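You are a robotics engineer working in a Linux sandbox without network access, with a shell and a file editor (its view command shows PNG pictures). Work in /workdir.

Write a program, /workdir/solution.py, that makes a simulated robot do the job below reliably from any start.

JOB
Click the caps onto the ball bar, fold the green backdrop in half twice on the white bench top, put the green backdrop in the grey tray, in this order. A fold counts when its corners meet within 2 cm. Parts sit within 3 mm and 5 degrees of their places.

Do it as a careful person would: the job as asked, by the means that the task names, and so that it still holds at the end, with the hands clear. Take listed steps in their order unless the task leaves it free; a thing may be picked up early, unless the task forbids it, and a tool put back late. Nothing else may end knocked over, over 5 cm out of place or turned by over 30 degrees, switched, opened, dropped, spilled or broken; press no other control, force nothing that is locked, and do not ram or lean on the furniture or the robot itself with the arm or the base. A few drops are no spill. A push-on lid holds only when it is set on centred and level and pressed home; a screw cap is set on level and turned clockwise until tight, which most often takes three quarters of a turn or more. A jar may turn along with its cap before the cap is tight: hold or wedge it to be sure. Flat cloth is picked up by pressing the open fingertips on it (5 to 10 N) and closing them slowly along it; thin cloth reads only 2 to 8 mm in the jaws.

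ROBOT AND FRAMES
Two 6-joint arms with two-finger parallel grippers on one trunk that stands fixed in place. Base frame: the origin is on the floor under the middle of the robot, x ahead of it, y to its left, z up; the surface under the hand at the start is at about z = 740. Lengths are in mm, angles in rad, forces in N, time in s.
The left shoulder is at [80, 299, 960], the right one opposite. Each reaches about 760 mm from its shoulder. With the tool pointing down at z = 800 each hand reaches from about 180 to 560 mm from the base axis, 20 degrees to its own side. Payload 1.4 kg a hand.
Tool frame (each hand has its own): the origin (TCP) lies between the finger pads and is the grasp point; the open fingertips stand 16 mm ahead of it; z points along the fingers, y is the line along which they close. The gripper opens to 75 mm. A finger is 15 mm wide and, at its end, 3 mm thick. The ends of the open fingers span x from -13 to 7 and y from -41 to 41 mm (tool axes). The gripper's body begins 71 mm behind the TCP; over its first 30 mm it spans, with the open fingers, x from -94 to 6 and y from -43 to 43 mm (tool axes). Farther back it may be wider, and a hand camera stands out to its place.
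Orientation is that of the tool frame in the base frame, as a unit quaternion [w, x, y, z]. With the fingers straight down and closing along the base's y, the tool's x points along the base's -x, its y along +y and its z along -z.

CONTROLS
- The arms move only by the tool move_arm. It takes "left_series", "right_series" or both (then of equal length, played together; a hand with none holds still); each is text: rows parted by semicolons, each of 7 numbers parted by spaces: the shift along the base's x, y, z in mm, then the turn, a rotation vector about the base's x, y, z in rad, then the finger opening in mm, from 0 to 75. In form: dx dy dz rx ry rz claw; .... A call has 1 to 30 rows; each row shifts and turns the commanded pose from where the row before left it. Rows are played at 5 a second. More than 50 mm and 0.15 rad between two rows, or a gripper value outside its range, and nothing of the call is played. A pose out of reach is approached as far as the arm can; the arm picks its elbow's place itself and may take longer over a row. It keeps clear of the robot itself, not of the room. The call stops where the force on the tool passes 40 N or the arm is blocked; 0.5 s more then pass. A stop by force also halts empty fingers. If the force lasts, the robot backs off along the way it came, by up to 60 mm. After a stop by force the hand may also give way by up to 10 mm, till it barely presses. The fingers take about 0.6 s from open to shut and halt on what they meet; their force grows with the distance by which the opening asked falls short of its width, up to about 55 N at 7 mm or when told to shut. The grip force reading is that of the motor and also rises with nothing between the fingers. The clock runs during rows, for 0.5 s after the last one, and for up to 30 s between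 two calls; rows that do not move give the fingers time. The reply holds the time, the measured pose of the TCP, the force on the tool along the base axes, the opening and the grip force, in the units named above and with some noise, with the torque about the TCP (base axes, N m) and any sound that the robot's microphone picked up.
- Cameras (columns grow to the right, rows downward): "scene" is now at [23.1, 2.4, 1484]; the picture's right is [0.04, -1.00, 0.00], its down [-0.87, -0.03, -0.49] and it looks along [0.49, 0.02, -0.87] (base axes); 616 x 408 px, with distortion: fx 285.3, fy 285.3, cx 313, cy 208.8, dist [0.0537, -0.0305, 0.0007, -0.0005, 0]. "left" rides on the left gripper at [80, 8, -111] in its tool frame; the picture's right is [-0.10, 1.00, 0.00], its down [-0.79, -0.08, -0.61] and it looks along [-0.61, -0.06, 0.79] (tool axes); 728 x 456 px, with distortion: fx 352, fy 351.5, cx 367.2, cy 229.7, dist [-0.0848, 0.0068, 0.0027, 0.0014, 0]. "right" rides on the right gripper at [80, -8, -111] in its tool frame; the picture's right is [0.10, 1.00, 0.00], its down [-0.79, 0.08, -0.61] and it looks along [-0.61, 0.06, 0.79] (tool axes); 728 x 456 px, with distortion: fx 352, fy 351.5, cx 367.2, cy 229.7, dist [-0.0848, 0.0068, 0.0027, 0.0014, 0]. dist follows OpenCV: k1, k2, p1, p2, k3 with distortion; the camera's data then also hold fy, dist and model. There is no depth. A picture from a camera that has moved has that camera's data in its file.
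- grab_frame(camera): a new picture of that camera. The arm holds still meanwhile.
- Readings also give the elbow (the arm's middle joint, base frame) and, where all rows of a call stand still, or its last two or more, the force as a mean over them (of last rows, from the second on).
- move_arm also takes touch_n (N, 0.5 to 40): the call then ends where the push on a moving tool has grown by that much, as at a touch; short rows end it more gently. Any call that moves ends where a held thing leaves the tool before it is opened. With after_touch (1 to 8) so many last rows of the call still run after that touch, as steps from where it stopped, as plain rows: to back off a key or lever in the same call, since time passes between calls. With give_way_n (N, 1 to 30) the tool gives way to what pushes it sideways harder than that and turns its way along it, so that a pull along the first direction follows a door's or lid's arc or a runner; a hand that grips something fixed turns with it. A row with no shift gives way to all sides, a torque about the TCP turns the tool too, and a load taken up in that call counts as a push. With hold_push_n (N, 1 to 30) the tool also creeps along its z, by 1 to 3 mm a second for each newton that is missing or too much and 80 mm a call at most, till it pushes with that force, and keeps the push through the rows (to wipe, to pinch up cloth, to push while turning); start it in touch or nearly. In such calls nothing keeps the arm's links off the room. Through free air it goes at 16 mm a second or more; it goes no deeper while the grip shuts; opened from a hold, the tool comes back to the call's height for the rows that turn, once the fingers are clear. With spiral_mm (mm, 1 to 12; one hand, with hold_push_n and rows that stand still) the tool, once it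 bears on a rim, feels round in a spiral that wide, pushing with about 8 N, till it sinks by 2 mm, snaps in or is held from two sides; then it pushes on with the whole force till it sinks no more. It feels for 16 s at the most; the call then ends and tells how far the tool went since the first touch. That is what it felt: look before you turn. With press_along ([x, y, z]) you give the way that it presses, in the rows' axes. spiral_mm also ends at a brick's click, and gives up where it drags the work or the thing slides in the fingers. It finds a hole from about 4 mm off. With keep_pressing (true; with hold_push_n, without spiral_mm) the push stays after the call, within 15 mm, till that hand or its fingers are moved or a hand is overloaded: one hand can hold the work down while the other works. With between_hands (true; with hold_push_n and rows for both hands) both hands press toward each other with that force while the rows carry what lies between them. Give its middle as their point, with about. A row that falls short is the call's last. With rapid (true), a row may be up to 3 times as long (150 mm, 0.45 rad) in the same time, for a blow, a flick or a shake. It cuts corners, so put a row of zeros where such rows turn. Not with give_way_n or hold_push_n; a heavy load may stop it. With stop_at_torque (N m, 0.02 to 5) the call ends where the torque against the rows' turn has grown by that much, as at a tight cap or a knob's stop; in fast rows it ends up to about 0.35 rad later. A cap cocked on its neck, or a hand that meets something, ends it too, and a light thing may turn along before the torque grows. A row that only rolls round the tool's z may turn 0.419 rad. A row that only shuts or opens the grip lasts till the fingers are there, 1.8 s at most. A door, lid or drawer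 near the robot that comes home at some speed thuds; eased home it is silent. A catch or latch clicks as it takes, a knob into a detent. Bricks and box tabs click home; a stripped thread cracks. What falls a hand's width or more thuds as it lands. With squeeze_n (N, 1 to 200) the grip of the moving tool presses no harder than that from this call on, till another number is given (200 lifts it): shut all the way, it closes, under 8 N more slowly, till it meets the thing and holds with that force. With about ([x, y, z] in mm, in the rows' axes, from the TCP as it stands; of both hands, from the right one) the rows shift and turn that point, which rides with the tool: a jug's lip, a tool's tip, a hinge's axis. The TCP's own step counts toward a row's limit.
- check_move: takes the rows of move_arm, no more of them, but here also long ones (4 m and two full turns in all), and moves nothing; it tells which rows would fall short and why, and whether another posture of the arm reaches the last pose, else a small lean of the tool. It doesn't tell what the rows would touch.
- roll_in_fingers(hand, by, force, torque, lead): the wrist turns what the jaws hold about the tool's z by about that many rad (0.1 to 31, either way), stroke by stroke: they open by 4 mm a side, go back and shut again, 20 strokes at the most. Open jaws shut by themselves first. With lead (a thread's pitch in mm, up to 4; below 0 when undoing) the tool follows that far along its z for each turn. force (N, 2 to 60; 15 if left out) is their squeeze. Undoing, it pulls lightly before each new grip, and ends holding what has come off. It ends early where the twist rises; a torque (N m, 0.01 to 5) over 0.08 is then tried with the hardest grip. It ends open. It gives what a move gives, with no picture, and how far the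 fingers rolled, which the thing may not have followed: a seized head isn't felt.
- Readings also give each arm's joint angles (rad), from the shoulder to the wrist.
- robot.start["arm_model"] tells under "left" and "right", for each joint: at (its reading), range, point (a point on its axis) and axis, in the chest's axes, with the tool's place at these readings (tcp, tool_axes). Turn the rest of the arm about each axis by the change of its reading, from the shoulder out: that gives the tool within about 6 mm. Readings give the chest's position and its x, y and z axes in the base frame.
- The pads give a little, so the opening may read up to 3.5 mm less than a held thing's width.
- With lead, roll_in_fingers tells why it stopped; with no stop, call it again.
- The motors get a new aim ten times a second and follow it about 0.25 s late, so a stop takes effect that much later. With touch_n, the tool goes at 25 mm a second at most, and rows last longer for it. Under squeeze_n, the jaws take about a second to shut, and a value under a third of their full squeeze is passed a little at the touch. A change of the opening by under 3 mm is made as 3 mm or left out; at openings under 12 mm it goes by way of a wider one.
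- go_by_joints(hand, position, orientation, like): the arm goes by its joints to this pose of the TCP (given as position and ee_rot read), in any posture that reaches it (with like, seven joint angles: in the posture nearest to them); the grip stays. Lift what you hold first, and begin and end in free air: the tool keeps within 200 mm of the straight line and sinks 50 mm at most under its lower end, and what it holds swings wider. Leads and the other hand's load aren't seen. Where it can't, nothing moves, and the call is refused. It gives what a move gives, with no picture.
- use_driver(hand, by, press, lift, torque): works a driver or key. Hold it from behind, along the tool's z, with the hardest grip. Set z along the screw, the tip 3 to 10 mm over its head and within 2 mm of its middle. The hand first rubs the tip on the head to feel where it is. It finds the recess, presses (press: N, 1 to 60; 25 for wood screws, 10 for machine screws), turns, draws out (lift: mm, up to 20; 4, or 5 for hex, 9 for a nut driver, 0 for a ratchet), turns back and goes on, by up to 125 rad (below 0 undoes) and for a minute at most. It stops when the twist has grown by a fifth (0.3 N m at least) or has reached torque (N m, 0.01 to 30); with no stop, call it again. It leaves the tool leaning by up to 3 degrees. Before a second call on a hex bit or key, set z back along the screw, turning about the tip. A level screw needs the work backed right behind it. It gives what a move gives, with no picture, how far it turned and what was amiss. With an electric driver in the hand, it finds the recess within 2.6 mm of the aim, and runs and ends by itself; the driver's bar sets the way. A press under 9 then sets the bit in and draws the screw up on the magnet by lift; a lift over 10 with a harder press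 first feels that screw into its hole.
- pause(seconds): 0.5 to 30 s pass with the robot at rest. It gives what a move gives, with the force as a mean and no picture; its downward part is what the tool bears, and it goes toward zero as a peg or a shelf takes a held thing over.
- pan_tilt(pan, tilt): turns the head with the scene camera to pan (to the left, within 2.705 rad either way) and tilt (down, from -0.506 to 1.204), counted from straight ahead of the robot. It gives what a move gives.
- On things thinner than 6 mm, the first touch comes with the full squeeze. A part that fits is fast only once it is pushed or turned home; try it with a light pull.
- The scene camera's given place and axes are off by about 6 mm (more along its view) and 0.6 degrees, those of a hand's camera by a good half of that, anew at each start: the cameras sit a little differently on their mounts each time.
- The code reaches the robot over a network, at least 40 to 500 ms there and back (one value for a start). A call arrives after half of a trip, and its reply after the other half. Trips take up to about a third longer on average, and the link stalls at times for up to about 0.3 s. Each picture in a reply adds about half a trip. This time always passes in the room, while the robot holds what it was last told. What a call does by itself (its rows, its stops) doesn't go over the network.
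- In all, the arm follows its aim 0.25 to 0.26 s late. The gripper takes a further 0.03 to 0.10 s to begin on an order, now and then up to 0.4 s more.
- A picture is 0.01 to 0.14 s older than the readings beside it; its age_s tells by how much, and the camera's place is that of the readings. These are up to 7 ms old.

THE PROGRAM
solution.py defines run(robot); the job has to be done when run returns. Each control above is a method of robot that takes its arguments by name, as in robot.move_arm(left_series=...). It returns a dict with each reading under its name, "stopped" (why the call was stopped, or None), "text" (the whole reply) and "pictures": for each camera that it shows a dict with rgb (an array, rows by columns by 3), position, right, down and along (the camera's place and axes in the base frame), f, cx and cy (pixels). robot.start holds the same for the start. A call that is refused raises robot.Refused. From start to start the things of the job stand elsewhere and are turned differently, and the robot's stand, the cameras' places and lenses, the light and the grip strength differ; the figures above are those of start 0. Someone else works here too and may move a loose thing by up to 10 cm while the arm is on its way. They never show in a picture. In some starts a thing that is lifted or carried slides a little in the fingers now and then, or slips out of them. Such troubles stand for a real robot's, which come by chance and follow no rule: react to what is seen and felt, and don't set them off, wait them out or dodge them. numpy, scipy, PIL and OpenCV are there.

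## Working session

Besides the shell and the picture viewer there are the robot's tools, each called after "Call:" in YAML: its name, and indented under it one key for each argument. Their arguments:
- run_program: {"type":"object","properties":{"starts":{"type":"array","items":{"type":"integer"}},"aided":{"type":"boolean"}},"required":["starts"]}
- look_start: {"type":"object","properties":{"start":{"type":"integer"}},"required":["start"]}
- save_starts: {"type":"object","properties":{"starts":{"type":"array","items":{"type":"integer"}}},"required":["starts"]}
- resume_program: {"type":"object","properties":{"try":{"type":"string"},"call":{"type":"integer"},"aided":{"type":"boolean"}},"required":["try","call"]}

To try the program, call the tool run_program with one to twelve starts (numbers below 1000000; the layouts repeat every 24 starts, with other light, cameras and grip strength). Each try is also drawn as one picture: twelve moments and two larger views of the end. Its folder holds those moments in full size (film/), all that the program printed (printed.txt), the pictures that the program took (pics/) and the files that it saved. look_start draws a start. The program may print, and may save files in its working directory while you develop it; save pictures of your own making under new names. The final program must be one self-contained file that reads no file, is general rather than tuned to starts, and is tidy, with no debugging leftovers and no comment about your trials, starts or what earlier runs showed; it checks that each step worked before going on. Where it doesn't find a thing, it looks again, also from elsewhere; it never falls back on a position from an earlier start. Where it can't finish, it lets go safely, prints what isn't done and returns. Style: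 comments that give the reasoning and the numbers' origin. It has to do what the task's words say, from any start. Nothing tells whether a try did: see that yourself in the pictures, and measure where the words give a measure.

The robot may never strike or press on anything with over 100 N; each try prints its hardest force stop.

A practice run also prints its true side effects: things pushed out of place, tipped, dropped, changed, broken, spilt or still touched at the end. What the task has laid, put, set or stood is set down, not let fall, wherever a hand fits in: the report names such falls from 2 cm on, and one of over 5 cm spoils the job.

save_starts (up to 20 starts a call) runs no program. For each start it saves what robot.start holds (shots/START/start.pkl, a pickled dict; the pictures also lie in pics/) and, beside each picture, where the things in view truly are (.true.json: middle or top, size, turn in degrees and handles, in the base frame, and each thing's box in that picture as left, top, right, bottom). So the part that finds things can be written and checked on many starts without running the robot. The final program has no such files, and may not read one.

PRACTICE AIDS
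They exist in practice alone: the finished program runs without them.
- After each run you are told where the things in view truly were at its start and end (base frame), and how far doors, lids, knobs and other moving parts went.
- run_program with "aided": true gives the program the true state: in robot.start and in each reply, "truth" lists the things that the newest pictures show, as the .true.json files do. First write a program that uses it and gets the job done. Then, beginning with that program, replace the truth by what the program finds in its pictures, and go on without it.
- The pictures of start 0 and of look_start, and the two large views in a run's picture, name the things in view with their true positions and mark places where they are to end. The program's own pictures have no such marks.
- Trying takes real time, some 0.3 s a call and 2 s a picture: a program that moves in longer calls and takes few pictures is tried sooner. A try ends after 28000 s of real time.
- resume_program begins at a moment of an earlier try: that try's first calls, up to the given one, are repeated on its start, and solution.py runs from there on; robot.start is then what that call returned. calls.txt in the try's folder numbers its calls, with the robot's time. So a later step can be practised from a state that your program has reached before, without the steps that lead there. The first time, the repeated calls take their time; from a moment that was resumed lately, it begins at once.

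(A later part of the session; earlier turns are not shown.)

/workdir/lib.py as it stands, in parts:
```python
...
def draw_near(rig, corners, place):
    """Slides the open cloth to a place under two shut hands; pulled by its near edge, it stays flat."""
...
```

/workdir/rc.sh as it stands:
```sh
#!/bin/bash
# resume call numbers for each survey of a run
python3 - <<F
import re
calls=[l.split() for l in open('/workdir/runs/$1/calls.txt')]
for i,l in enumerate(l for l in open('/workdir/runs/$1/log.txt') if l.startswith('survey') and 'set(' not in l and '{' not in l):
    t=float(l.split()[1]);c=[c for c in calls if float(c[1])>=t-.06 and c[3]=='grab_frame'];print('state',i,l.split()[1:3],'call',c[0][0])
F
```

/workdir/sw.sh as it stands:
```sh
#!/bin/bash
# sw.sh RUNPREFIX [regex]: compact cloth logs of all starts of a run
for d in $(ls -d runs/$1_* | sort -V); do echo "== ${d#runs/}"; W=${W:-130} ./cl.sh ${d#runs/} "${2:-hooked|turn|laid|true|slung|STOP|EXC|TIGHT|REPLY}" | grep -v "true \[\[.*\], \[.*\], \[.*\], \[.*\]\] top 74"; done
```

```bash
cd /workdir
sed -n 8,36p src/b_vision.py; sed -n 1,50p src/b_zroom.py | grep -v '^$'; ./rc.sh 155_start4; ./rc.sh 155_start1;./rc.sh 155_start8
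```

```text
# start and end in tool axes, triangulated from pictures of the open and shut fingers.
# The right gripper is its mirror image.
FINGER_OUTLINE = np.array([
    [-38.6, -60.5, -60.6, 6.3, -60.2, -60.9], [7.2, -60.4, -51.3, 7.1, -44.5, -13.1],
    [7.2, -43.1, -8.6, 7.0, -39.4, 13.4], [6.7, -38.9, 15.4, 6.6, -37.0, 14.6],
    [-9.7, -38.4, 17.1, -54.5, -40.1, -38.1], [0.1, -19.1, -68.7, 0.1, 0.9, -68.7],
    [7.1, 7.9, -62.1, 6.2, 25.2, -61.6], [-38.8, 38.0, -29.1, -2.3, 35.8, 10.3],
    [6.8, 37.4, 14.6, 7.1, 38.8, 14.7], [7.1, 39.5, 12.6, 7.1, 43.4, -8.7],
    [7.2, 44.3, -12.9, 7.4, 58.3, -46.6], [6.9, 59.6, -51.2, 6.7, 59.8, -65.5],
    [3.6, 61.2, -67.4, -33.0, 61.1, -67.4]]).reshape(-1, 2, 3)
# A finger is a tapering plate. For some z: the x of its back edge and its thickness.
# Its front edge is at x = 7 throughout.
FINGER_SECTIONS = [(16, -7, 3), (6, -17, 4.5), (-6, -28, 6), (-20, -41, 10), (-32, -53, 15),
                   (-42, -66, 19), (-52, -94, 24), (-70, -94, 24)]
BLUR_SHRINK = 0.5  # px by which glare from the white bench eats into a dark or red outline


def gripper_parts(opening):
    """Convex pieces, in tool axes, that cover what a hand camera sees of its own gripper."""
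    parts = [grid((-60, 6), (-62, 62), (-68, -100))]
    for s in (1, -1):
        for pair in ((0, 2), (2, 5), (5, 7)):
            sections = [FINGER_SECTIONS[i] for i in pair]
            parts.append(np.vstack([grid((max(x, -66), 7.5), s * (opening / 2 + np.array([0, t])), [z])
                                    for z, x, t in sections]))
        parts.append(grid((-30, 7), s * (opening / 2 + np.array([-36, 25])), (-61, -76)))
    return parts


# --------------------------------------------------------------------------------------
# Clearances
# --------------------------------------------------------------------------------------
ARM_BALLS = 15  # how many of body_balls belong to the arm's links
def hand_balls(hand, opening):
    """Rows (x, y, z, radius), in tool axes, of points and balls that outline a gripper."""
    balls = [[x, s * (opening / 2 + depth), z, 0] for s in (1, -1) for z, back, thickness in FINGER_SECTIONS
             for x in np.linspace(7, back, int((7 - back) / 16) + 2) for depth in ({thickness, 1} if z < 0 else {thickness})]
    balls += [[x, y, z, 0] for x in (6, -27, -60, -94) for y in (-45, -22, 0, 22, 45) for z in (-64, -100)]
    s = SIDE[hand]
    balls += [[87, 9 * s, -120, 18], [55, 5 * s, -121, 7], [25, 3 * s, -121, 7]]  # the camera on its stalk
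    return np.array(balls + [[-44, 0, -125, 32], [-44, 0, -166, 38]], float)
def body_balls(hand, pose, opening):
    """Centres and radii of the gripper's balls, then the arm's, for one pose or many."""
    position, axes = pose
    local = hand_balls(hand, opening)
    q = inverse(hand, position, axes)[0][..., None, :]
    # In the arm's upright plane, a point is the complex number (outward + i * upward).
    upper = 1j * np.exp(-1j * q[..., 1])
    fore = upper * np.exp(-1j * q[..., 2])
    elbow = 20 + UPPER_ARM * upper
    plane = np.concatenate([20 + UPPER_ARM * upper * np.linspace(0.2, 0.8, 5), elbow + fore * [25j, 40 + 45j],
                            elbow + fore * (np.linspace(40, FOREARM[0], 7) + 1j * FOREARM[2]),
                            elbow + fore * (FOREARM[0] + 1j * FOREARM[2] + 40 * np.exp(-1j * q[..., 3]))], -1)
    azimuth = -SIDE[hand] * q[..., 0]
    links = arm_root(hand) + np.stack([plane.real * np.cos(azimuth), plane.real * np.sin(azimuth), plane.imag], -1)
    centres = position[..., None, :] + local[:, :3] @ np.swapaxes(axes, -1, -2)
    return np.concatenate([centres, links], -2), np.r_[local[:, 3], [45] * 5, 68, 68, [42] * 7, 38]
def gap_between(first, second):
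    """The least distance between two sets of balls."""
    apart = np.linalg.norm(first[0][..., :, None, :] - second[0][..., None, :, :], axis=-1)
    return (apart - first[1][:, None] - second[1]).min((-1, -2))
def box_distance(points, low, high):
    out = np.maximum(np.asarray(low) - points, points - np.asarray(high))
    return np.minimum(out.max(-1), 0) + np.linalg.norm(np.maximum(out, 0), axis=-1)
def cylinder_distance(points, centre, axis, radius, length):
    along = (points - centre) @ axis
state 0 ['46.6', '0'] call 30
state 1 ['143.7', '0'] call 83
state 2 ['198.2', '1'] call 116
state 3 ['244.4', '2'] call 145
state 4 ['273.7', '2'] call 162
state 0 ['55.2', '0'] call 28
state 1 ['196.0', '1'] call 101
state 2 ['246.3', '2'] call 128
state 3 ['277.5', '2'] call 144
state 0 ['49.3', '0'] call 27
state 1 ['196.0', '1'] call 97
state 2 ['251.4', '2'] call 126
state 3 ['290.2', '2'] call 142
```

```bash
cd /workdir && ls
```

```text
__pycache__
b.sh
build.py
cams.pkl
cl.sh
cm.py
cr.py
crop.py
dev.py
fing.pkl
fitcam.py
fiterr.py
fiterr0.py
fiterr2.py
fitfing.py
fitgeo.py
k0.py
kin.py
l3.sh
lay.py
lg.sh
lib.py
mont.py
p2.sh
pics
pk.sh
plan.py
rc.sh
runs
s2.sh
shots
show.sh
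sn.sh
solution.py
src
src_bak_0330
src_bak_0545
src_bak_0710
start0
sw.sh
t1.py
t10.py
t11.py
t12.py
t13.py
t14.py
t15.py
t16.py
t17.py
t18.py
t19.py
t2.py
t20.py
t21.py
t22.py
t23.py
t24.py
t25.py
t26.py
t27.py
t28.py
t29.py
t3.py
t30.py
t31.py
t32.py
t33.py
t34.py
t35.py
t36.py
t37.py
t38.py
t39.py
t4.py
t40.py
t41.py
t42.py
t43.py
t44.py
t45.py
t46.py
t5.py
t6.py
t7.py
t8.py
t9.py
tab.py
v
vis.py
x1.py
x10.py
x11.py
x12.py
x13.py
x14.py
x15.py
x16.py
x17.py
x18.py
x19.py
x2.py
x20.py
x21.py
x22.py
x23.py
x24.py
x25.py
x26.py
x27.py
x28.py
x29.py
x3.py
x30.py
x31.py
x32.py
x33.py
x34.py
x35.py
x36.py
x37.py
x38.py
x39.py
x4.py
x40.py
x41.py
x42.py
x43.py
x44.py
x45.py
x46.py
x47.py
x48.py
x49.py
x5.py
x50.py
x51.py
x52.py
x53.py
x54.py
x55.py
x56.py
x57.py
x58.py
x59.py
x6.py
x60.py
x61.py
x62.py
x63.py
x64.py
x65.py
x66.py
x67.py
x7.py
x70.py
x71.py
x72.py
x73.py
x74.py
x8.py
x9.py
xdev.py
xdev2.py
xend.py
xh.py
```

```bash
cd /workdir && cat src/e_cloth.py
```

```text
# --------------------------------------------------------------------------------------
# Handling cloth. It is limp, slides easily on the bench but not on itself, and keeps a
# crease wherever it has been pinched; so no pinch is made at a corner that has to lie flat.
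# --------------------------------------------------------------------------------------

DEPTH, WIDTH = 308.0, 388.0  # of the open cloth, pulled flat
ONE_LAYER, TWO_LAYERS = 0.8, 2.4  # the jaws read 1.4 to 2 mm on one pinched layer, 3 or more on two
EASY = 10.0  # an ease that is as good as any more
FOLD_HAND = "right"  # makes the second fold, and is the only one that reaches the tray


def on_tips(points, axes, opening=8.0):
    """The pose that has the middle of the fingertips over a point, and their lowest corner at its height."""
    lowest = (grid((-7, 7), (-opening / 2, opening / 2), [16]) @ axes[2]).min()
    return points - np.r_[16 * axes[:2, 2], lowest], axes


def rate_poses(rig, hand, options, opening):
    """For each option, a list of poses, the ease of the hardest of them. A stretched arm
    cannot press evenly, so the last 15 mm of its reach do not count."""
    poses = tuple(np.array([pose[i] for option in options for pose in option]) for i in (0, 1))
    ease = rig.room.ease(hand, shifted(poses, 6 * UP), opening)
    spare = rig.calibration.motor_angles(hand, poses)[1]
    return np.minimum(np.minimum(ease, spare - 15), EASY).reshape(len(options), -1).min(1)


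def easiest(rig, hand, options, opening):
    """The first of the options that is about as easy as any."""
    return options[(rate_poses(rig, hand, options, opening) - 0.1 * np.arange(len(options))).argmax()]


def room_round(room, corners):
    """How far an outline on the bench stays from other things."""
    border = np.linspace(corners, np.roll(corners, -1, 0), 12).reshape(-1, 3)
    return room.distance(raised(border, BENCH_Z + 10)).min()


def press(rig, poses, opening, force, hover=11):
    """Sets the fingertips down at {hand: pose} and leans on them. Gives the poses at the heights reached."""
    rig.lines({hand: [shifted(pose, (hover + z) * UP) for z in (7, 3, 0)] for hand, pose in poses.items()}, 15, opening)
    for hand, pose in poses.items():
        rig.settle(hand, shifted(pose, hover * UP), tries=3)
    rows = {}
    for hand, pose in poses.items():
        arm = rig.arms[hand]
        rows[hand] = [arm.step_to(arm.angles(shifted(pose, share * hover * UP)), opening) for share in (0.65, 0.3, 0)]
        rows[hand] += [arm.step_to(arm.goal, opening, arm.give(-share * force * UP)) for share in (0.5, 1, 1)]
    rig.play(rows)
    for h, p in poses.items(): P("  press", h, rig.arms[h].pose[0] - p[0], turn_between(p[1], rig.arms[h].pose[1]) / DEG, rig.arms[h].force[2])  #DEV
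    return {hand: shifted(pose, (rig.arms[hand].pose[0][2] - pose[0][2]) * UP) for hand, pose in poses.items()}


def lift_off(rig, hands, opening=None):
    """Lets go of the cloth, if an opening is given, and lifts the hands from it."""
    if opening is not None:
        rig.grip({hand: opening for hand in hands}, rows=1)
    rig.lines({hand: [shifted(rig.arms[hand].target, z * UP) for z in (15, 70)] for hand in hands}, 15)


def shut_slowly(rig, hands, opening):
    """Shuts pressed-down fingers 8 mm at a time, so that the cloth between them rises in a ridge."""
    commands = {hand: inverse(hand, *rig.arms[hand].told)[0] for hand in hands}
    for width in [*np.arange(opening - 8, 14, -8), 0]:
        try:
            rig.grip({hand: width for hand in hands}, rows=1)
        except Stopped:  # the ridge giving way feels to the robot as if a held thing had left it
            rig.play({hand: [rig.arms[hand].rows_to(commands[hand], width)] for hand in hands})


class Hook:
    """A grasp at an edge: one fingertip pins the cloth `bite` mm in, and the other comes along the
    bench from `gap` mm off the edge and pushes the cloth up between them."""

    def __init__(self, edge, inward, lean, bite, gap, thickness, most_tilt):
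        self.pin, self.inward, self.lean = edge + bite * inward, inward, lean
        self.opening, self.thickness, self.most_tilt = bite + gap, thickness, most_tilt

    def pose(self, width=None):
        """The hand tilts as it shuts, so that one fingertip stays on the cloth and the other on the bench."""
        width = max(self.opening if width is None else width, 4)
        tilt = min(np.arctan(self.thickness / (width + 3)), self.most_tilt)
        axes = turn(tilt * np.cross(self.inward, UP)) @ tool_axes(heading(self.inward) - np.pi / 2, self.lean)
        return on_tips(self.pin - width / 2 * np.cos(tilt) * self.inward - UP, axes, width)

    def set_down(self, rig, force, within):
        """Presses the fingertips down, and again while the bite is off by more than `within` mm."""
        arm, aim = rig.arms[FOLD_HAND], self.pose()
        for tries_left in (3, 2, 1, 0):
            self.sink = press(rig, {FOLD_HAND: aim}, self.opening, force)[FOLD_HAND][0] - aim[0]
            self.miss = (arm.pose[0] - self.pose()[0]) @ self.inward
            if abs(self.miss) < within or not tries_left:
                return
            rig.line(FOLD_HAND, shifted(aim, 14 * UP))
            aim = shifted(aim, -0.6 * self.miss * self.inward)

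    def shut(self, rig, force):
        """Shuts the fingers while the hand follows them, a row ahead as it lags. Gives the pose reached."""
        arm = rig.arms[FOLD_HAND]
        widths = [*np.arange(self.opening - 4, 11, -4), 0, 0]
        for _ in range(3):
            push = arm.give(self.inward - force * UP)
            try:
                rig.play({FOLD_HAND: [arm.step_to(arm.angles(shifted(self.pose(width - 4), self.sink)), width, push) for width in widths]})
                break
            except Stopped:
                widths = [0, 0]
        return shifted(self.pose(0), self.sink)


def holds_cloth(rig, hands, least=ONE_LAYER):
    return all(rig.arms[hand].width > least for hand in hands)


def carry(rig, ways, step):
    """Takes the held cloth along {hand: poses}; raises Stopped if it has left a hand."""
    rig.lines(ways, step)
    if not holds_cloth(rig, ways):
        raise Stopped("the cloth has slipped out")


# --------------------------------------------------------------------------------------
# The first fold. Both hands pinch the middles of the two sides and lift; the halves then
# hang together with their corners met, and are laid down trailing away from the robot.
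# --------------------------------------------------------------------------------------

PINCH_OPENING, PINCH_INSET = 40.0, 14.0
PINCH_TILTS = np.array([0, 6, 12]) * DEG  # fingers tilted inward reach farther
# The fingertips' way, as (distance beyond the fold's final line, height, forward lean): up till
# the cloth hangs free beyond its final end, then down a ramp that draws the end into its place.
DRAPE = [(169, 154, 22), (199, 174, 26), (189, 154, 26), (114, 109, 22), (40, 28, 25), (15, 8, 35)]


def side_pinch(hand, corners, tilt):
    yaw = frame_of(corners)[2]
    spot = from_frame([*corners[0 if hand == "left" else 1][:2], yaw], [DEPTH / 2 + 2, -SIDE[hand] * PINCH_INSET, CLOTH_Z])
    return on_tips(spot, tool_axes(yaw - SIDE[hand] * np.pi / 2, tilt), PINCH_OPENING)


def drape_poses(hand, fold, span, tilt, way=DRAPE):
    """`fold` is the frame at the middle of the fold's final line."""
    return [on_tips(from_frame(fold, [x, SIDE[hand] * span / 2, CLOTH_Z + z]),
                    tool_axes(fold[2] - SIDE[hand] * np.pi / 2, tilt, SIDE[hand] * lean * DEG), 0) for x, z, lean in way]


def draw_spots(corners):
    """Where each hand presses to draw the open cloth nearer."""
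    frame = frame_of(corners)
    return {hand: from_frame(frame, [22 - size_of(corners)[0] / 2, 140 * s, CLOTH_Z]) for hand, s in SIDE.items()}


def plan_pinch(rig, corners):
    """Where the open cloth should lie to be pinched (None if it can stay), and each hand's tilt."""
    room, frame = rig.room, frame_of(corners)
    moves = [(pull, pull * slant, share) for pull in np.arange(25, 151, 12.5) for slant in (-0.3, 0, 0.3) for share in (0, 0.5, 1)]
    places = [from_frame(frame + [-pull, aside, -share * np.clip(frame[2], -pull / 300, pull / 300)], in_frame(frame, corners))
              for pull, aside, share in moves]
    least = min(room_round(room, corners), 15)
    places = [corners] + [place for place in places if room_round(room, place) >= least
                          and room.inside_bench(np.array(list(draw_spots(place).values()))).min() > 12]
    ratings = {hand: rate_poses(rig, hand, [[side_pinch(hand, place, tilt)] for place in places for tilt in PINCH_TILTS],
                                PINCH_OPENING).reshape(len(places), -1) - 10 * PINCH_TILTS for hand in SIDE}
    effort = np.array([np.linalg.norm(place - corners, axis=1).max() for place in places])
    best = (np.min([r.max(1) for r in ratings.values()], 0) - 0.01 * effort - 2.5 * (effort > 0)).argmax()
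    P("  pinch plan", frame / [1, 1, DEG], frame_of(places[best]) / [1, 1, DEG], *[r[i] for i in {0, best} for r in ratings.values()])  #DEV
    return places[best] if best else None, {hand: PINCH_TILTS[ratings[hand][best].argmax()] for hand in SIDE}


def draw_near(rig, corners, place):
    """Slides the open cloth to a place under two shut hands; pulled by its near edge, it stays flat."""
    ways = {}
    for hand, s in SIDE.items():
        ways[hand] = easiest(rig, hand, [[on_tips(draw_spots(c)[hand], tool_axes(frame_of(c)[2] - s * yaw * DEG, lean * DEG))
                                          for c in (corners, place)] for lean in (0, 15) for yaw in (45, 90, 0)], 0)
        rig.travel(hand, shifted(ways[hand][0], 60 * UP), 0)
    if not all(lies_at(rig.look(hand), corners) for hand in SIDE):
        return
    pressed = press(rig, {hand: way[0] for hand, way in ways.items()}, 0, 6)
    rows = {hand: [] for hand in SIDE}
    for share in [*np.linspace(0, 1, int(np.abs(place - corners).max() / 5) + 2), 1]:
        for hand, arm in rig.arms.items():
            pose = shifted(blend(*ways[hand], share), pressed[hand][0] - ways[hand][0][0])
            rows[hand].append(arm.step_to(arm.angles(pose), 0, arm.give(-6 * UP)))
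    rig.play(rows)
    lift_off(rig, SIDE)


def plan_strip(rig, corners, span, tilts):
    """The frame at the middle of the first fold's line that suits both folds best."""
    room, middle = rig.room, frame_of(corners)
    folds = grid(np.arange(270, 440, 12), middle[1] + np.arange(-90, 91, 15), np.arange(-16, 9, 4) * DEG)
    strips = [rectangle([*from_frame(fold, [DEPTH / 4, 0, 0])[:2], fold[2]], DEPTH / 2, WIDTH) for fold in folds]
    free = np.array([min(room_round(room, strip) - 15, room.inside_bench(strip).min()) for strip in strips])
    some = np.argsort(-np.minimum(free, 18) + 0.01 * np.abs(folds[:, 0] - 330))[:300]
    ratings = [rate_poses(rig, hand, [drape_poses(hand, folds[k], span, tilts[hand], DRAPE[1::4]) for k in some], 0) for hand in SIDE]
    ratings.append(np.max([rate_poses(rig, FOLD_HAND, [second_fold_poses(room, strips[k], lean)[0] for k in some], 20) - 30 * lean
                           for lean in END_LEANS], 0))
    ratings.append(np.minimum(free[some] / 1.8, EASY))
    cost = 0.01 * np.abs(folds[some, 1] - middle[1]) + 0.005 * np.abs(folds[some, 0] - 330) + 2 * np.abs(folds[some, 2])
    best = (np.min(ratings, 0) + 0.2 * np.sum(ratings, 0) - cost).argmax()
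    P("  strip plan", folds[some[best]] / [1, 1, DEG], np.array(ratings)[:, best], len(some))  #DEV
    return folds[some[best]]


def fold_once(rig, corners):
    calibration = rig.calibration
    place, tilts = plan_pinch(rig, corners)
    if place is not None:
        return draw_near(rig, corners, place)
    for hand in SIDE:
        rig.travel(hand, shifted(side_pinch(hand, corners, tilts[hand]), 70 * UP), PINCH_OPENING)
    views = [rig.look(hand) for hand in SIDE]
    seen = [calibration.see_cloth(view) for view in views]
    corners = raised(calibration.cloth)
    P("  hover", seen, [getattr(v, "cloth_fit", 0) for v in views], [lies_at(v, corners) for v in views], off(rig, corners))  #DEV
    if not (any(seen) and all(lies_at(view, corners) for view in views)):
        return  # it has been moved
    poses = {hand: side_pinch(hand, corners, tilts[hand]) for hand in SIDE}
    press(rig, poses, PINCH_OPENING, 11, hover=9)
    if not all(lies_at(rig.look(hand), corners) for hand in SIDE):
        return lift_off(rig, SIDE)
    shut_slowly(rig, SIDE, PINCH_OPENING)
    tips = [arm.pose[0] + 16 * arm.pose[1][:, 2] for arm in rig.arms.values()]
    span = np.linalg.norm(tips[0] - tips[1]) - 2
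    st(rig, "  pinched")  #DEV
    if not holds_cloth(rig, SIDE):
        return lift_off(rig, SIDE, PINCH_OPENING)
    carry(rig, {hand: [shifted(rig.arms[hand].target, 30 * UP)] for hand in SIDE}, 15)
    fold = plan_strip(rig, corners, span, tilts)
    ways = {hand: drape_poses(hand, fold, span, tilts[hand]) for hand in SIDE}
    carry(rig, {hand: way[:2] for hand, way in ways.items()}, 20)
    rig.note(rig.robot.pause(seconds=1))  # for the swinging to die down
    st(rig, "  hang")  #DEV
    for part, step in ((slice(2, 4), 10), (slice(4, 5), 20), (slice(5, 6), 10)):
        carry(rig, {hand: way[part] for hand, way in ways.items()}, step)
    rig.grip({hand: 30 for hand in SIDE}, rows=1)
    rig.lines({hand: [shifted(way[-1], z * UP - 25 * level(fold[2])) for z in (25, 90)] for hand, way in ways.items()})


# --------------------------------------------------------------------------------------
# The second fold. One hand takes the strip's right end and lays it onto the left end.
# --------------------------------------------------------------------------------------

END_BITE, END_GAP = 42.0, 8.0
END_INSET = 72.0  # from the far edge; nearer to the corners, the crease would bend them up
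END_LEANS = np.array([0, 4, 8, 12]) * DEG  # upright is best, but leaning forward reaches farther
SLIDE = 90.0  # by how much the strip follows the hand as its end is lifted
# The fold forms where the hanging end meets the bench when it swings over, and does not roll
# on after that. This height of the fingertips then puts the fold in the strip's middle.
TURN_HEIGHT = 175.0
# The fingertips' way from there, as (distance past their final place, height, lean to the left).
LAY = [(-125, TURN_HEIGHT - 25, 3), (-30, 45, 10), (5, 14, 12)]


def far_frame(corners, k):
    """The frame at a far corner of an outline, with the far side along its y."""
    return np.r_[corners[k][:2], heading(corners[3] - corners[2]) - np.pi / 2]


def end_hook(corners, lean):
    edge = corners[2] + END_INSET * unit(corners[1] - corners[2])
    return Hook(edge, level(far_frame(corners, 2)[2] + np.pi / 2), lean, END_BITE, END_GAP, 2.0, 6 * DEG)


def lay_pose(end, y, z, side, lean):
    """`end` is the far_frame at the strip's left end."""
    return on_tips(from_frame(end, [-END_INSET, y - END_BITE, CLOTH_Z + z]), tool_axes(end[2], lean, side * DEG))


def second_fold_poses(room, strip, lean, share=1.0):
    """The hardest poses of the second fold, and how far the hand draws the strip toward the tray:
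    this share of what it may. The fold stays 50 mm off the rim, to leave room for a finger."""
    gap = in_frame(room.tray, (strip[[0, 3]] + strip[[1, 2]]) / 2)[:, 1].min() - TRAY_HALF[1]
    draw = share * np.clip(gap - SLIDE - 50, 0, 120)
    end = far_frame(strip - (SLIDE + draw) * unit(strip[3] - strip[2]), 3)
    return [end_hook(strip, lean).pose(), lay_pose(end, *LAY[0], lean + 6 * DEG), lay_pose(end, *LAY[-1], lean + 6 * DEG)], draw


def least_lean(rig, pose_for, lean):
    """Of the poses that lean forward at least this much, the most upright one that is in reach."""
    poses = [pose_for(lean + more) for more in np.arange(0, 30, 2) * DEG]
    return poses[(np.minimum(rate_poses(rig, FOLD_HAND, [[pose] for pose in poses], 20), 2) - 0.01 * np.arange(len(poses))).argmax()]


def look_at_sides(rig, corners, doubt, sides):
    """The outline as the folding hand's camera sees it, or else the scene camera; None unless these sides show."""
    for camera in (FOLD_HAND, "scene"):
        view = rig.look(camera)
        found, seen = fit_outline(view, corners, doubt)
        P("  sides", camera, seen, (found - corners)[:, :2].ravel(), off(rig, found))  #DEV
        if sides <= seen:
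            return found
    return None


def fold_again(rig, corners):
    # The hanging end turns with the fingers, so their lean is kept as even as the arm's reach allows.
    plans = [(lean, *second_fold_poses(rig.room, corners, lean, share)) for lean in END_LEANS for share in (0.25, 0.5, 0.75, 1)]
    ratings = rate_poses(rig, FOLD_HAND, [poses for _, poses, _ in plans], 20)
    lean, _, draw = plans[(np.minimum(ratings, 7) - 0.1 * np.arange(len(plans))).argmax()]
    rig.travel(FOLD_HAND, shifted(end_hook(corners, lean + 3 * DEG).pose(), 80 * UP), END_BITE + END_GAP)
    corners = look_at_sides(rig, corners, 20, {RIGHT, FAR})
    if corners is None:
        return
    hook, yaw = end_hook(corners, lean), far_frame(corners, 2)[2]
    hook.set_down(rig, 13, 1.2)
    rig.look(FOLD_HAND)  #DEV
    pose = hook.shut(rig, 13)
    rig.line(FOLD_HAND, shifted(pose, 30 * UP))
    rig.look(FOLD_HAND); meet(rig, f"  hooked L{lean / DEG:.0f} draw{draw:.0f} r{ratings.max():.0f} miss{hook.miss:.1f} w{rig.arms[FOLD_HAND].width}")  #DEV
    if not holds_cloth(rig, [FOLD_HAND], TWO_LAYERS):
        rig.line(FOLD_HAND, shifted(pose, 8 * UP))
        return lift_off(rig, [FOLD_HAND], hook.opening)
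    tips = raised(hook.pin) - draw * hook.inward
    carry(rig, {FOLD_HAND: [least_lean(rig, lambda a: on_tips(tips + TURN_HEIGHT * UP, tool_axes(yaw, a)), lean + 3 * DEG)]}, 20)
    flat = corners - (SLIDE + draw) * hook.inward  # only the strip's left end still lies flat
    flat[1:3] = flat[[0, 3]] - 150 * hook.inward
    flat = look_at_sides(rig, flat, 45, {LEFT, FAR})
    if flat is None:
        raise Stopped("the strip's other end is not to be seen")
    end = far_frame(flat, 3)
    x, y, _ = in_frame(end, tips)
    meet(rig, f"  turn x{x + END_INSET:.0f} y{y:.0f} rot{(end[2] - yaw) / DEG:.0f}")  #DEV
    way = [least_lean(rig, lambda a: lay_pose(end, *step, a), lean + more * DEG)
           for step, more in zip([(y + END_BITE, TURN_HEIGHT, 0), *LAY], (3, 6, 6, 6))]
    carry(rig, {FOLD_HAND: way}, 12)
    rig.look(FOLD_HAND); meet(rig, f"  down {[round(np.arcsin(p[1][0, 2]) / DEG) for p in way]}")  #DEV
    rig.grip({FOLD_HAND: 24}, rows=1)
    left = level(end[2] + np.pi / 2)
    rig.line(FOLD_HAND, *(shifted(way[-1], z * UP + y * left) for y, z in ((8, 10), (24, 25))), step=8)
    flat[1:3] = flat[[0, 3]] - WIDTH / 2 * left
    smooth_end(rig, flat)


def smooth_end(rig, corners):
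    """Strokes the packet's open end flat: one finger pins it, and the other sweeps toward the corners."""
    arm = rig.arms[FOLD_HAND]

    def poses(lean):
        end = far_frame(corners, 3)
        left = level(end[2] + np.pi / 2)
        axes = turn(3 * DEG * np.cross(left, UP)) @ tool_axes(end[2], lean)  # the sweeping finger rides a little higher
        pin = on_tips(from_frame(end, [-25, -78, CLOTH_Z + 5]), axes)
        return [shifted(pin, axes[:, 1] * width / 2) for width in (4, OPEN)]

    leans = np.arange(0, 42, 3) * DEG
    lean = leans[(rate_poses(rig, FOLD_HAND, [poses(lean) for lean in leans], OPEN) - leans).argmax()]
    rig.line(FOLD_HAND, shifted(poses(lean)[0], 80 * UP), opening=0)
    corners = look_at_sides(rig, corners, 30, {LEFT, FAR})
    meet(rig, "  laid")  #DEV
    if corners is None:
        return
    shut, spread = poses(lean)
    sink = press(rig, {FOLD_HAND: shut}, 0, 5)[FOLD_HAND][0] - shut[0]
    push = arm.give(-5 * UP)
    rig.play({FOLD_HAND: [arm.step_to(arm.angles(shifted(blend(shut, spread, (width - 4) / (OPEN - 4)), sink)), width, push)
                          for width in (*np.arange(12, OPEN, 5), OPEN - 1)]})
    lift_off(rig, [FOLD_HAND])


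# --------------------------------------------------------------------------------------
# Into the tray. The packet is drawn over the rim by its second fold, about half lifted:
# hanging free it would fall open, and drawn flat it would take the light tray along.
# --------------------------------------------------------------------------------------

FOLD_BITE, FOLD_GAP, FOLD_LEAN = 34.0, 12.0, 5 * DEG
STOW = [(162, 90), (92, 110), (12, 100), (-48, 40), (-90, 10)]  # the fingertips' y in the tray's frame, and height


def track_tray(rig, view):
    """Notes where a view shows the tray. True if it does."""
    room = rig.room
    # Until it has been seen, the tray is sought at the other end of the work place from the bar.
    found = find_tray(view, from_frame(room.frame, [30, -630, 0]) if room.tray is None else room.tray)
    P("  tray", view.camera, found is not None and found / [1, 1, DEG], view.tray_fit)  #DEV
    room.tray = room.tray if found is None else found
    return found is not None


def in_tray(room, corners):
    return (np.abs(in_frame(room.tray, corners)[:, :2]) < TRAY_HALF).all()


def fold_hook(room, corners):
    middle = (corners[1] + corners[2]) / 2
    floor = TRAY_FLOOR - BENCH_Z if in_tray(room, middle[None]) else 0
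    return Hook(middle + floor * UP, level(frame_of(corners)[2] + np.pi / 2), FOLD_LEAN, FOLD_BITE, FOLD_GAP, 7.0, 14 * DEG)


def stow(rig, corners):
    room, opening = rig.room, FOLD_BITE + FOLD_GAP
    rig.travel(FOLD_HAND, shifted(fold_hook(room, corners).pose(), 80 * UP), opening)
    corners = look_at_sides(rig, corners, 20, {RIGHT})
    if corners is None:
        return
    yaw = frame_of(corners)[2]
    hook = fold_hook(room, corners)
    hook.set_down(rig, 9, 4)
    pose = hook.shut(rig, 9)
    rig.line(FOLD_HAND, shifted(pose, 12 * UP))
    rig.look(FOLD_HAND); meet(rig, f"  slung w{rig.arms[FOLD_HAND].width}")  #DEV
    if not holds_cloth(rig, [FOLD_HAND]):
        return lift_off(rig, [FOLD_HAND], opening)
    x, y, _ = in_frame(room.tray, pose[0])
    if y > TRAY_HALF[1]:
        carry(rig, {FOLD_HAND: [shifted(pose, 80 * UP - min(40, y - TRAY_HALF[1]) * level(yaw + np.pi / 2))]}, 15)
        x, y, _ = in_frame(room.tray, rig.arms[FOLD_HAND].target[0])

    def way(lane, lean):  # the packet trails into the lane that it is drawn along
        return [on_tips(from_frame(room.tray, [lane + (x - lane) * np.clip((along - 92) / max(y - 92, 1), 0, 1), along, CLOTH_Z + z]),
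                        tool_axes(room.tray[2], lean * DEG)) for along, z in STOW if along < y or z == 10]

    lanes = sorted((-30, -15, 0, 15, 30), key=lambda lane: abs(lane - x / 2))
    poses = easiest(rig, FOLD_HAND, [way(lane, lean) for lean in (5, 15, 25, 35) for lane in lanes], 26)
    P("  stow", x, y, in_frame(room.tray, poses[-1][0]), poses[-1][1][:, 2], rate_poses(rig, FOLD_HAND, [poses], 26))  #DEV
    carry(rig, {FOLD_HAND: poses}, 15)
    lift_off(rig, [FOLD_HAND], 26)


# --------------------------------------------------------------------------------------
# The cloth's part of the job
# --------------------------------------------------------------------------------------

def survey_cloth(rig):
    """Finds the tray and the cloth with the scene camera: the view, the cloth's outline and how well it is filled."""
    rig.go_home(*SIDE)
    for pan, tilt in HEAD_TURNS:
        rig.turn_head(pan, tilt)
        view = rig.look("scene")
        track_bar(rig, view)
        found = find_cloth(view, rig.room.inside_bench)
        if (track_tray(rig, view) or rig.room.tray is not None) and found is not None:
            return view, fit_outline(view, found[0], 12)[0], found[1]
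    raise Failure("the backdrop or the tray was not found")


def count_folds(corners, fill):
    """How often the cloth is folded in half, going by its outline; None if it has some other shape."""
    for folds, size in enumerate([(DEPTH, WIDTH), (DEPTH / 2, WIDTH), (DEPTH / 2, WIDTH / 2)]):
        if fill > 0.8 and np.abs(size_of(corners) - size).max() < 35:
            return folds
    return None


def calibrate_on_cloth(rig):
    """Calibrates the right arm, and ties it to the left one, on the open cloth's corners."""
    for hand, count in (("left", 3), ("right", 7)):
        target = from_frame(frame_of(raised(rig.calibration.cloth)), [-30, 90 * SIDE[hand], CLOTH_Z])
        done = calibrate(rig, hand, target, lambda view: seecloth(rig, view), count, (270, 340), 1.6)
        rig.go_home(hand)
        if not done:
            return False
    return True


def fold_and_stow(rig):
    calibrated = False
    for _ in range(14):
        try:
            view, corners, fill = survey_cloth(rig)
            folds = count_folds(corners, fill)
            P("survey", rig.reply["time"], folds, frame_of(corners) / [1, 1, DEG], size_of(corners), round(fill, 2)); meet(rig, "  true")  #DEV
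            dump(rig, f"state{_}.pkl", calibrated=calibrated)  #DEV
            if folds == 0:
                rig.calibration.set_landmark("cloth", corners[:, :2], 6.0)
                rig.calibration.see_cloth(view)
                calibrated = calibrated or calibrate_on_cloth(rig)
                if calibrated:
                    fold_once(rig, raised(rig.calibration.cloth))
            elif folds == 1:
                fold_again(rig, corners)
            elif folds == 2 and in_tray(rig.room, corners):
                return
            elif folds == 2:
                stow(rig, corners)
            else:
                raise Failure("the backdrop is rumpled")
        except Stopped as stop:
            P("STOPPED", stop)  #DEV
            raise Failure(str(stop))
    raise Failure("the backdrop would not fold")
```

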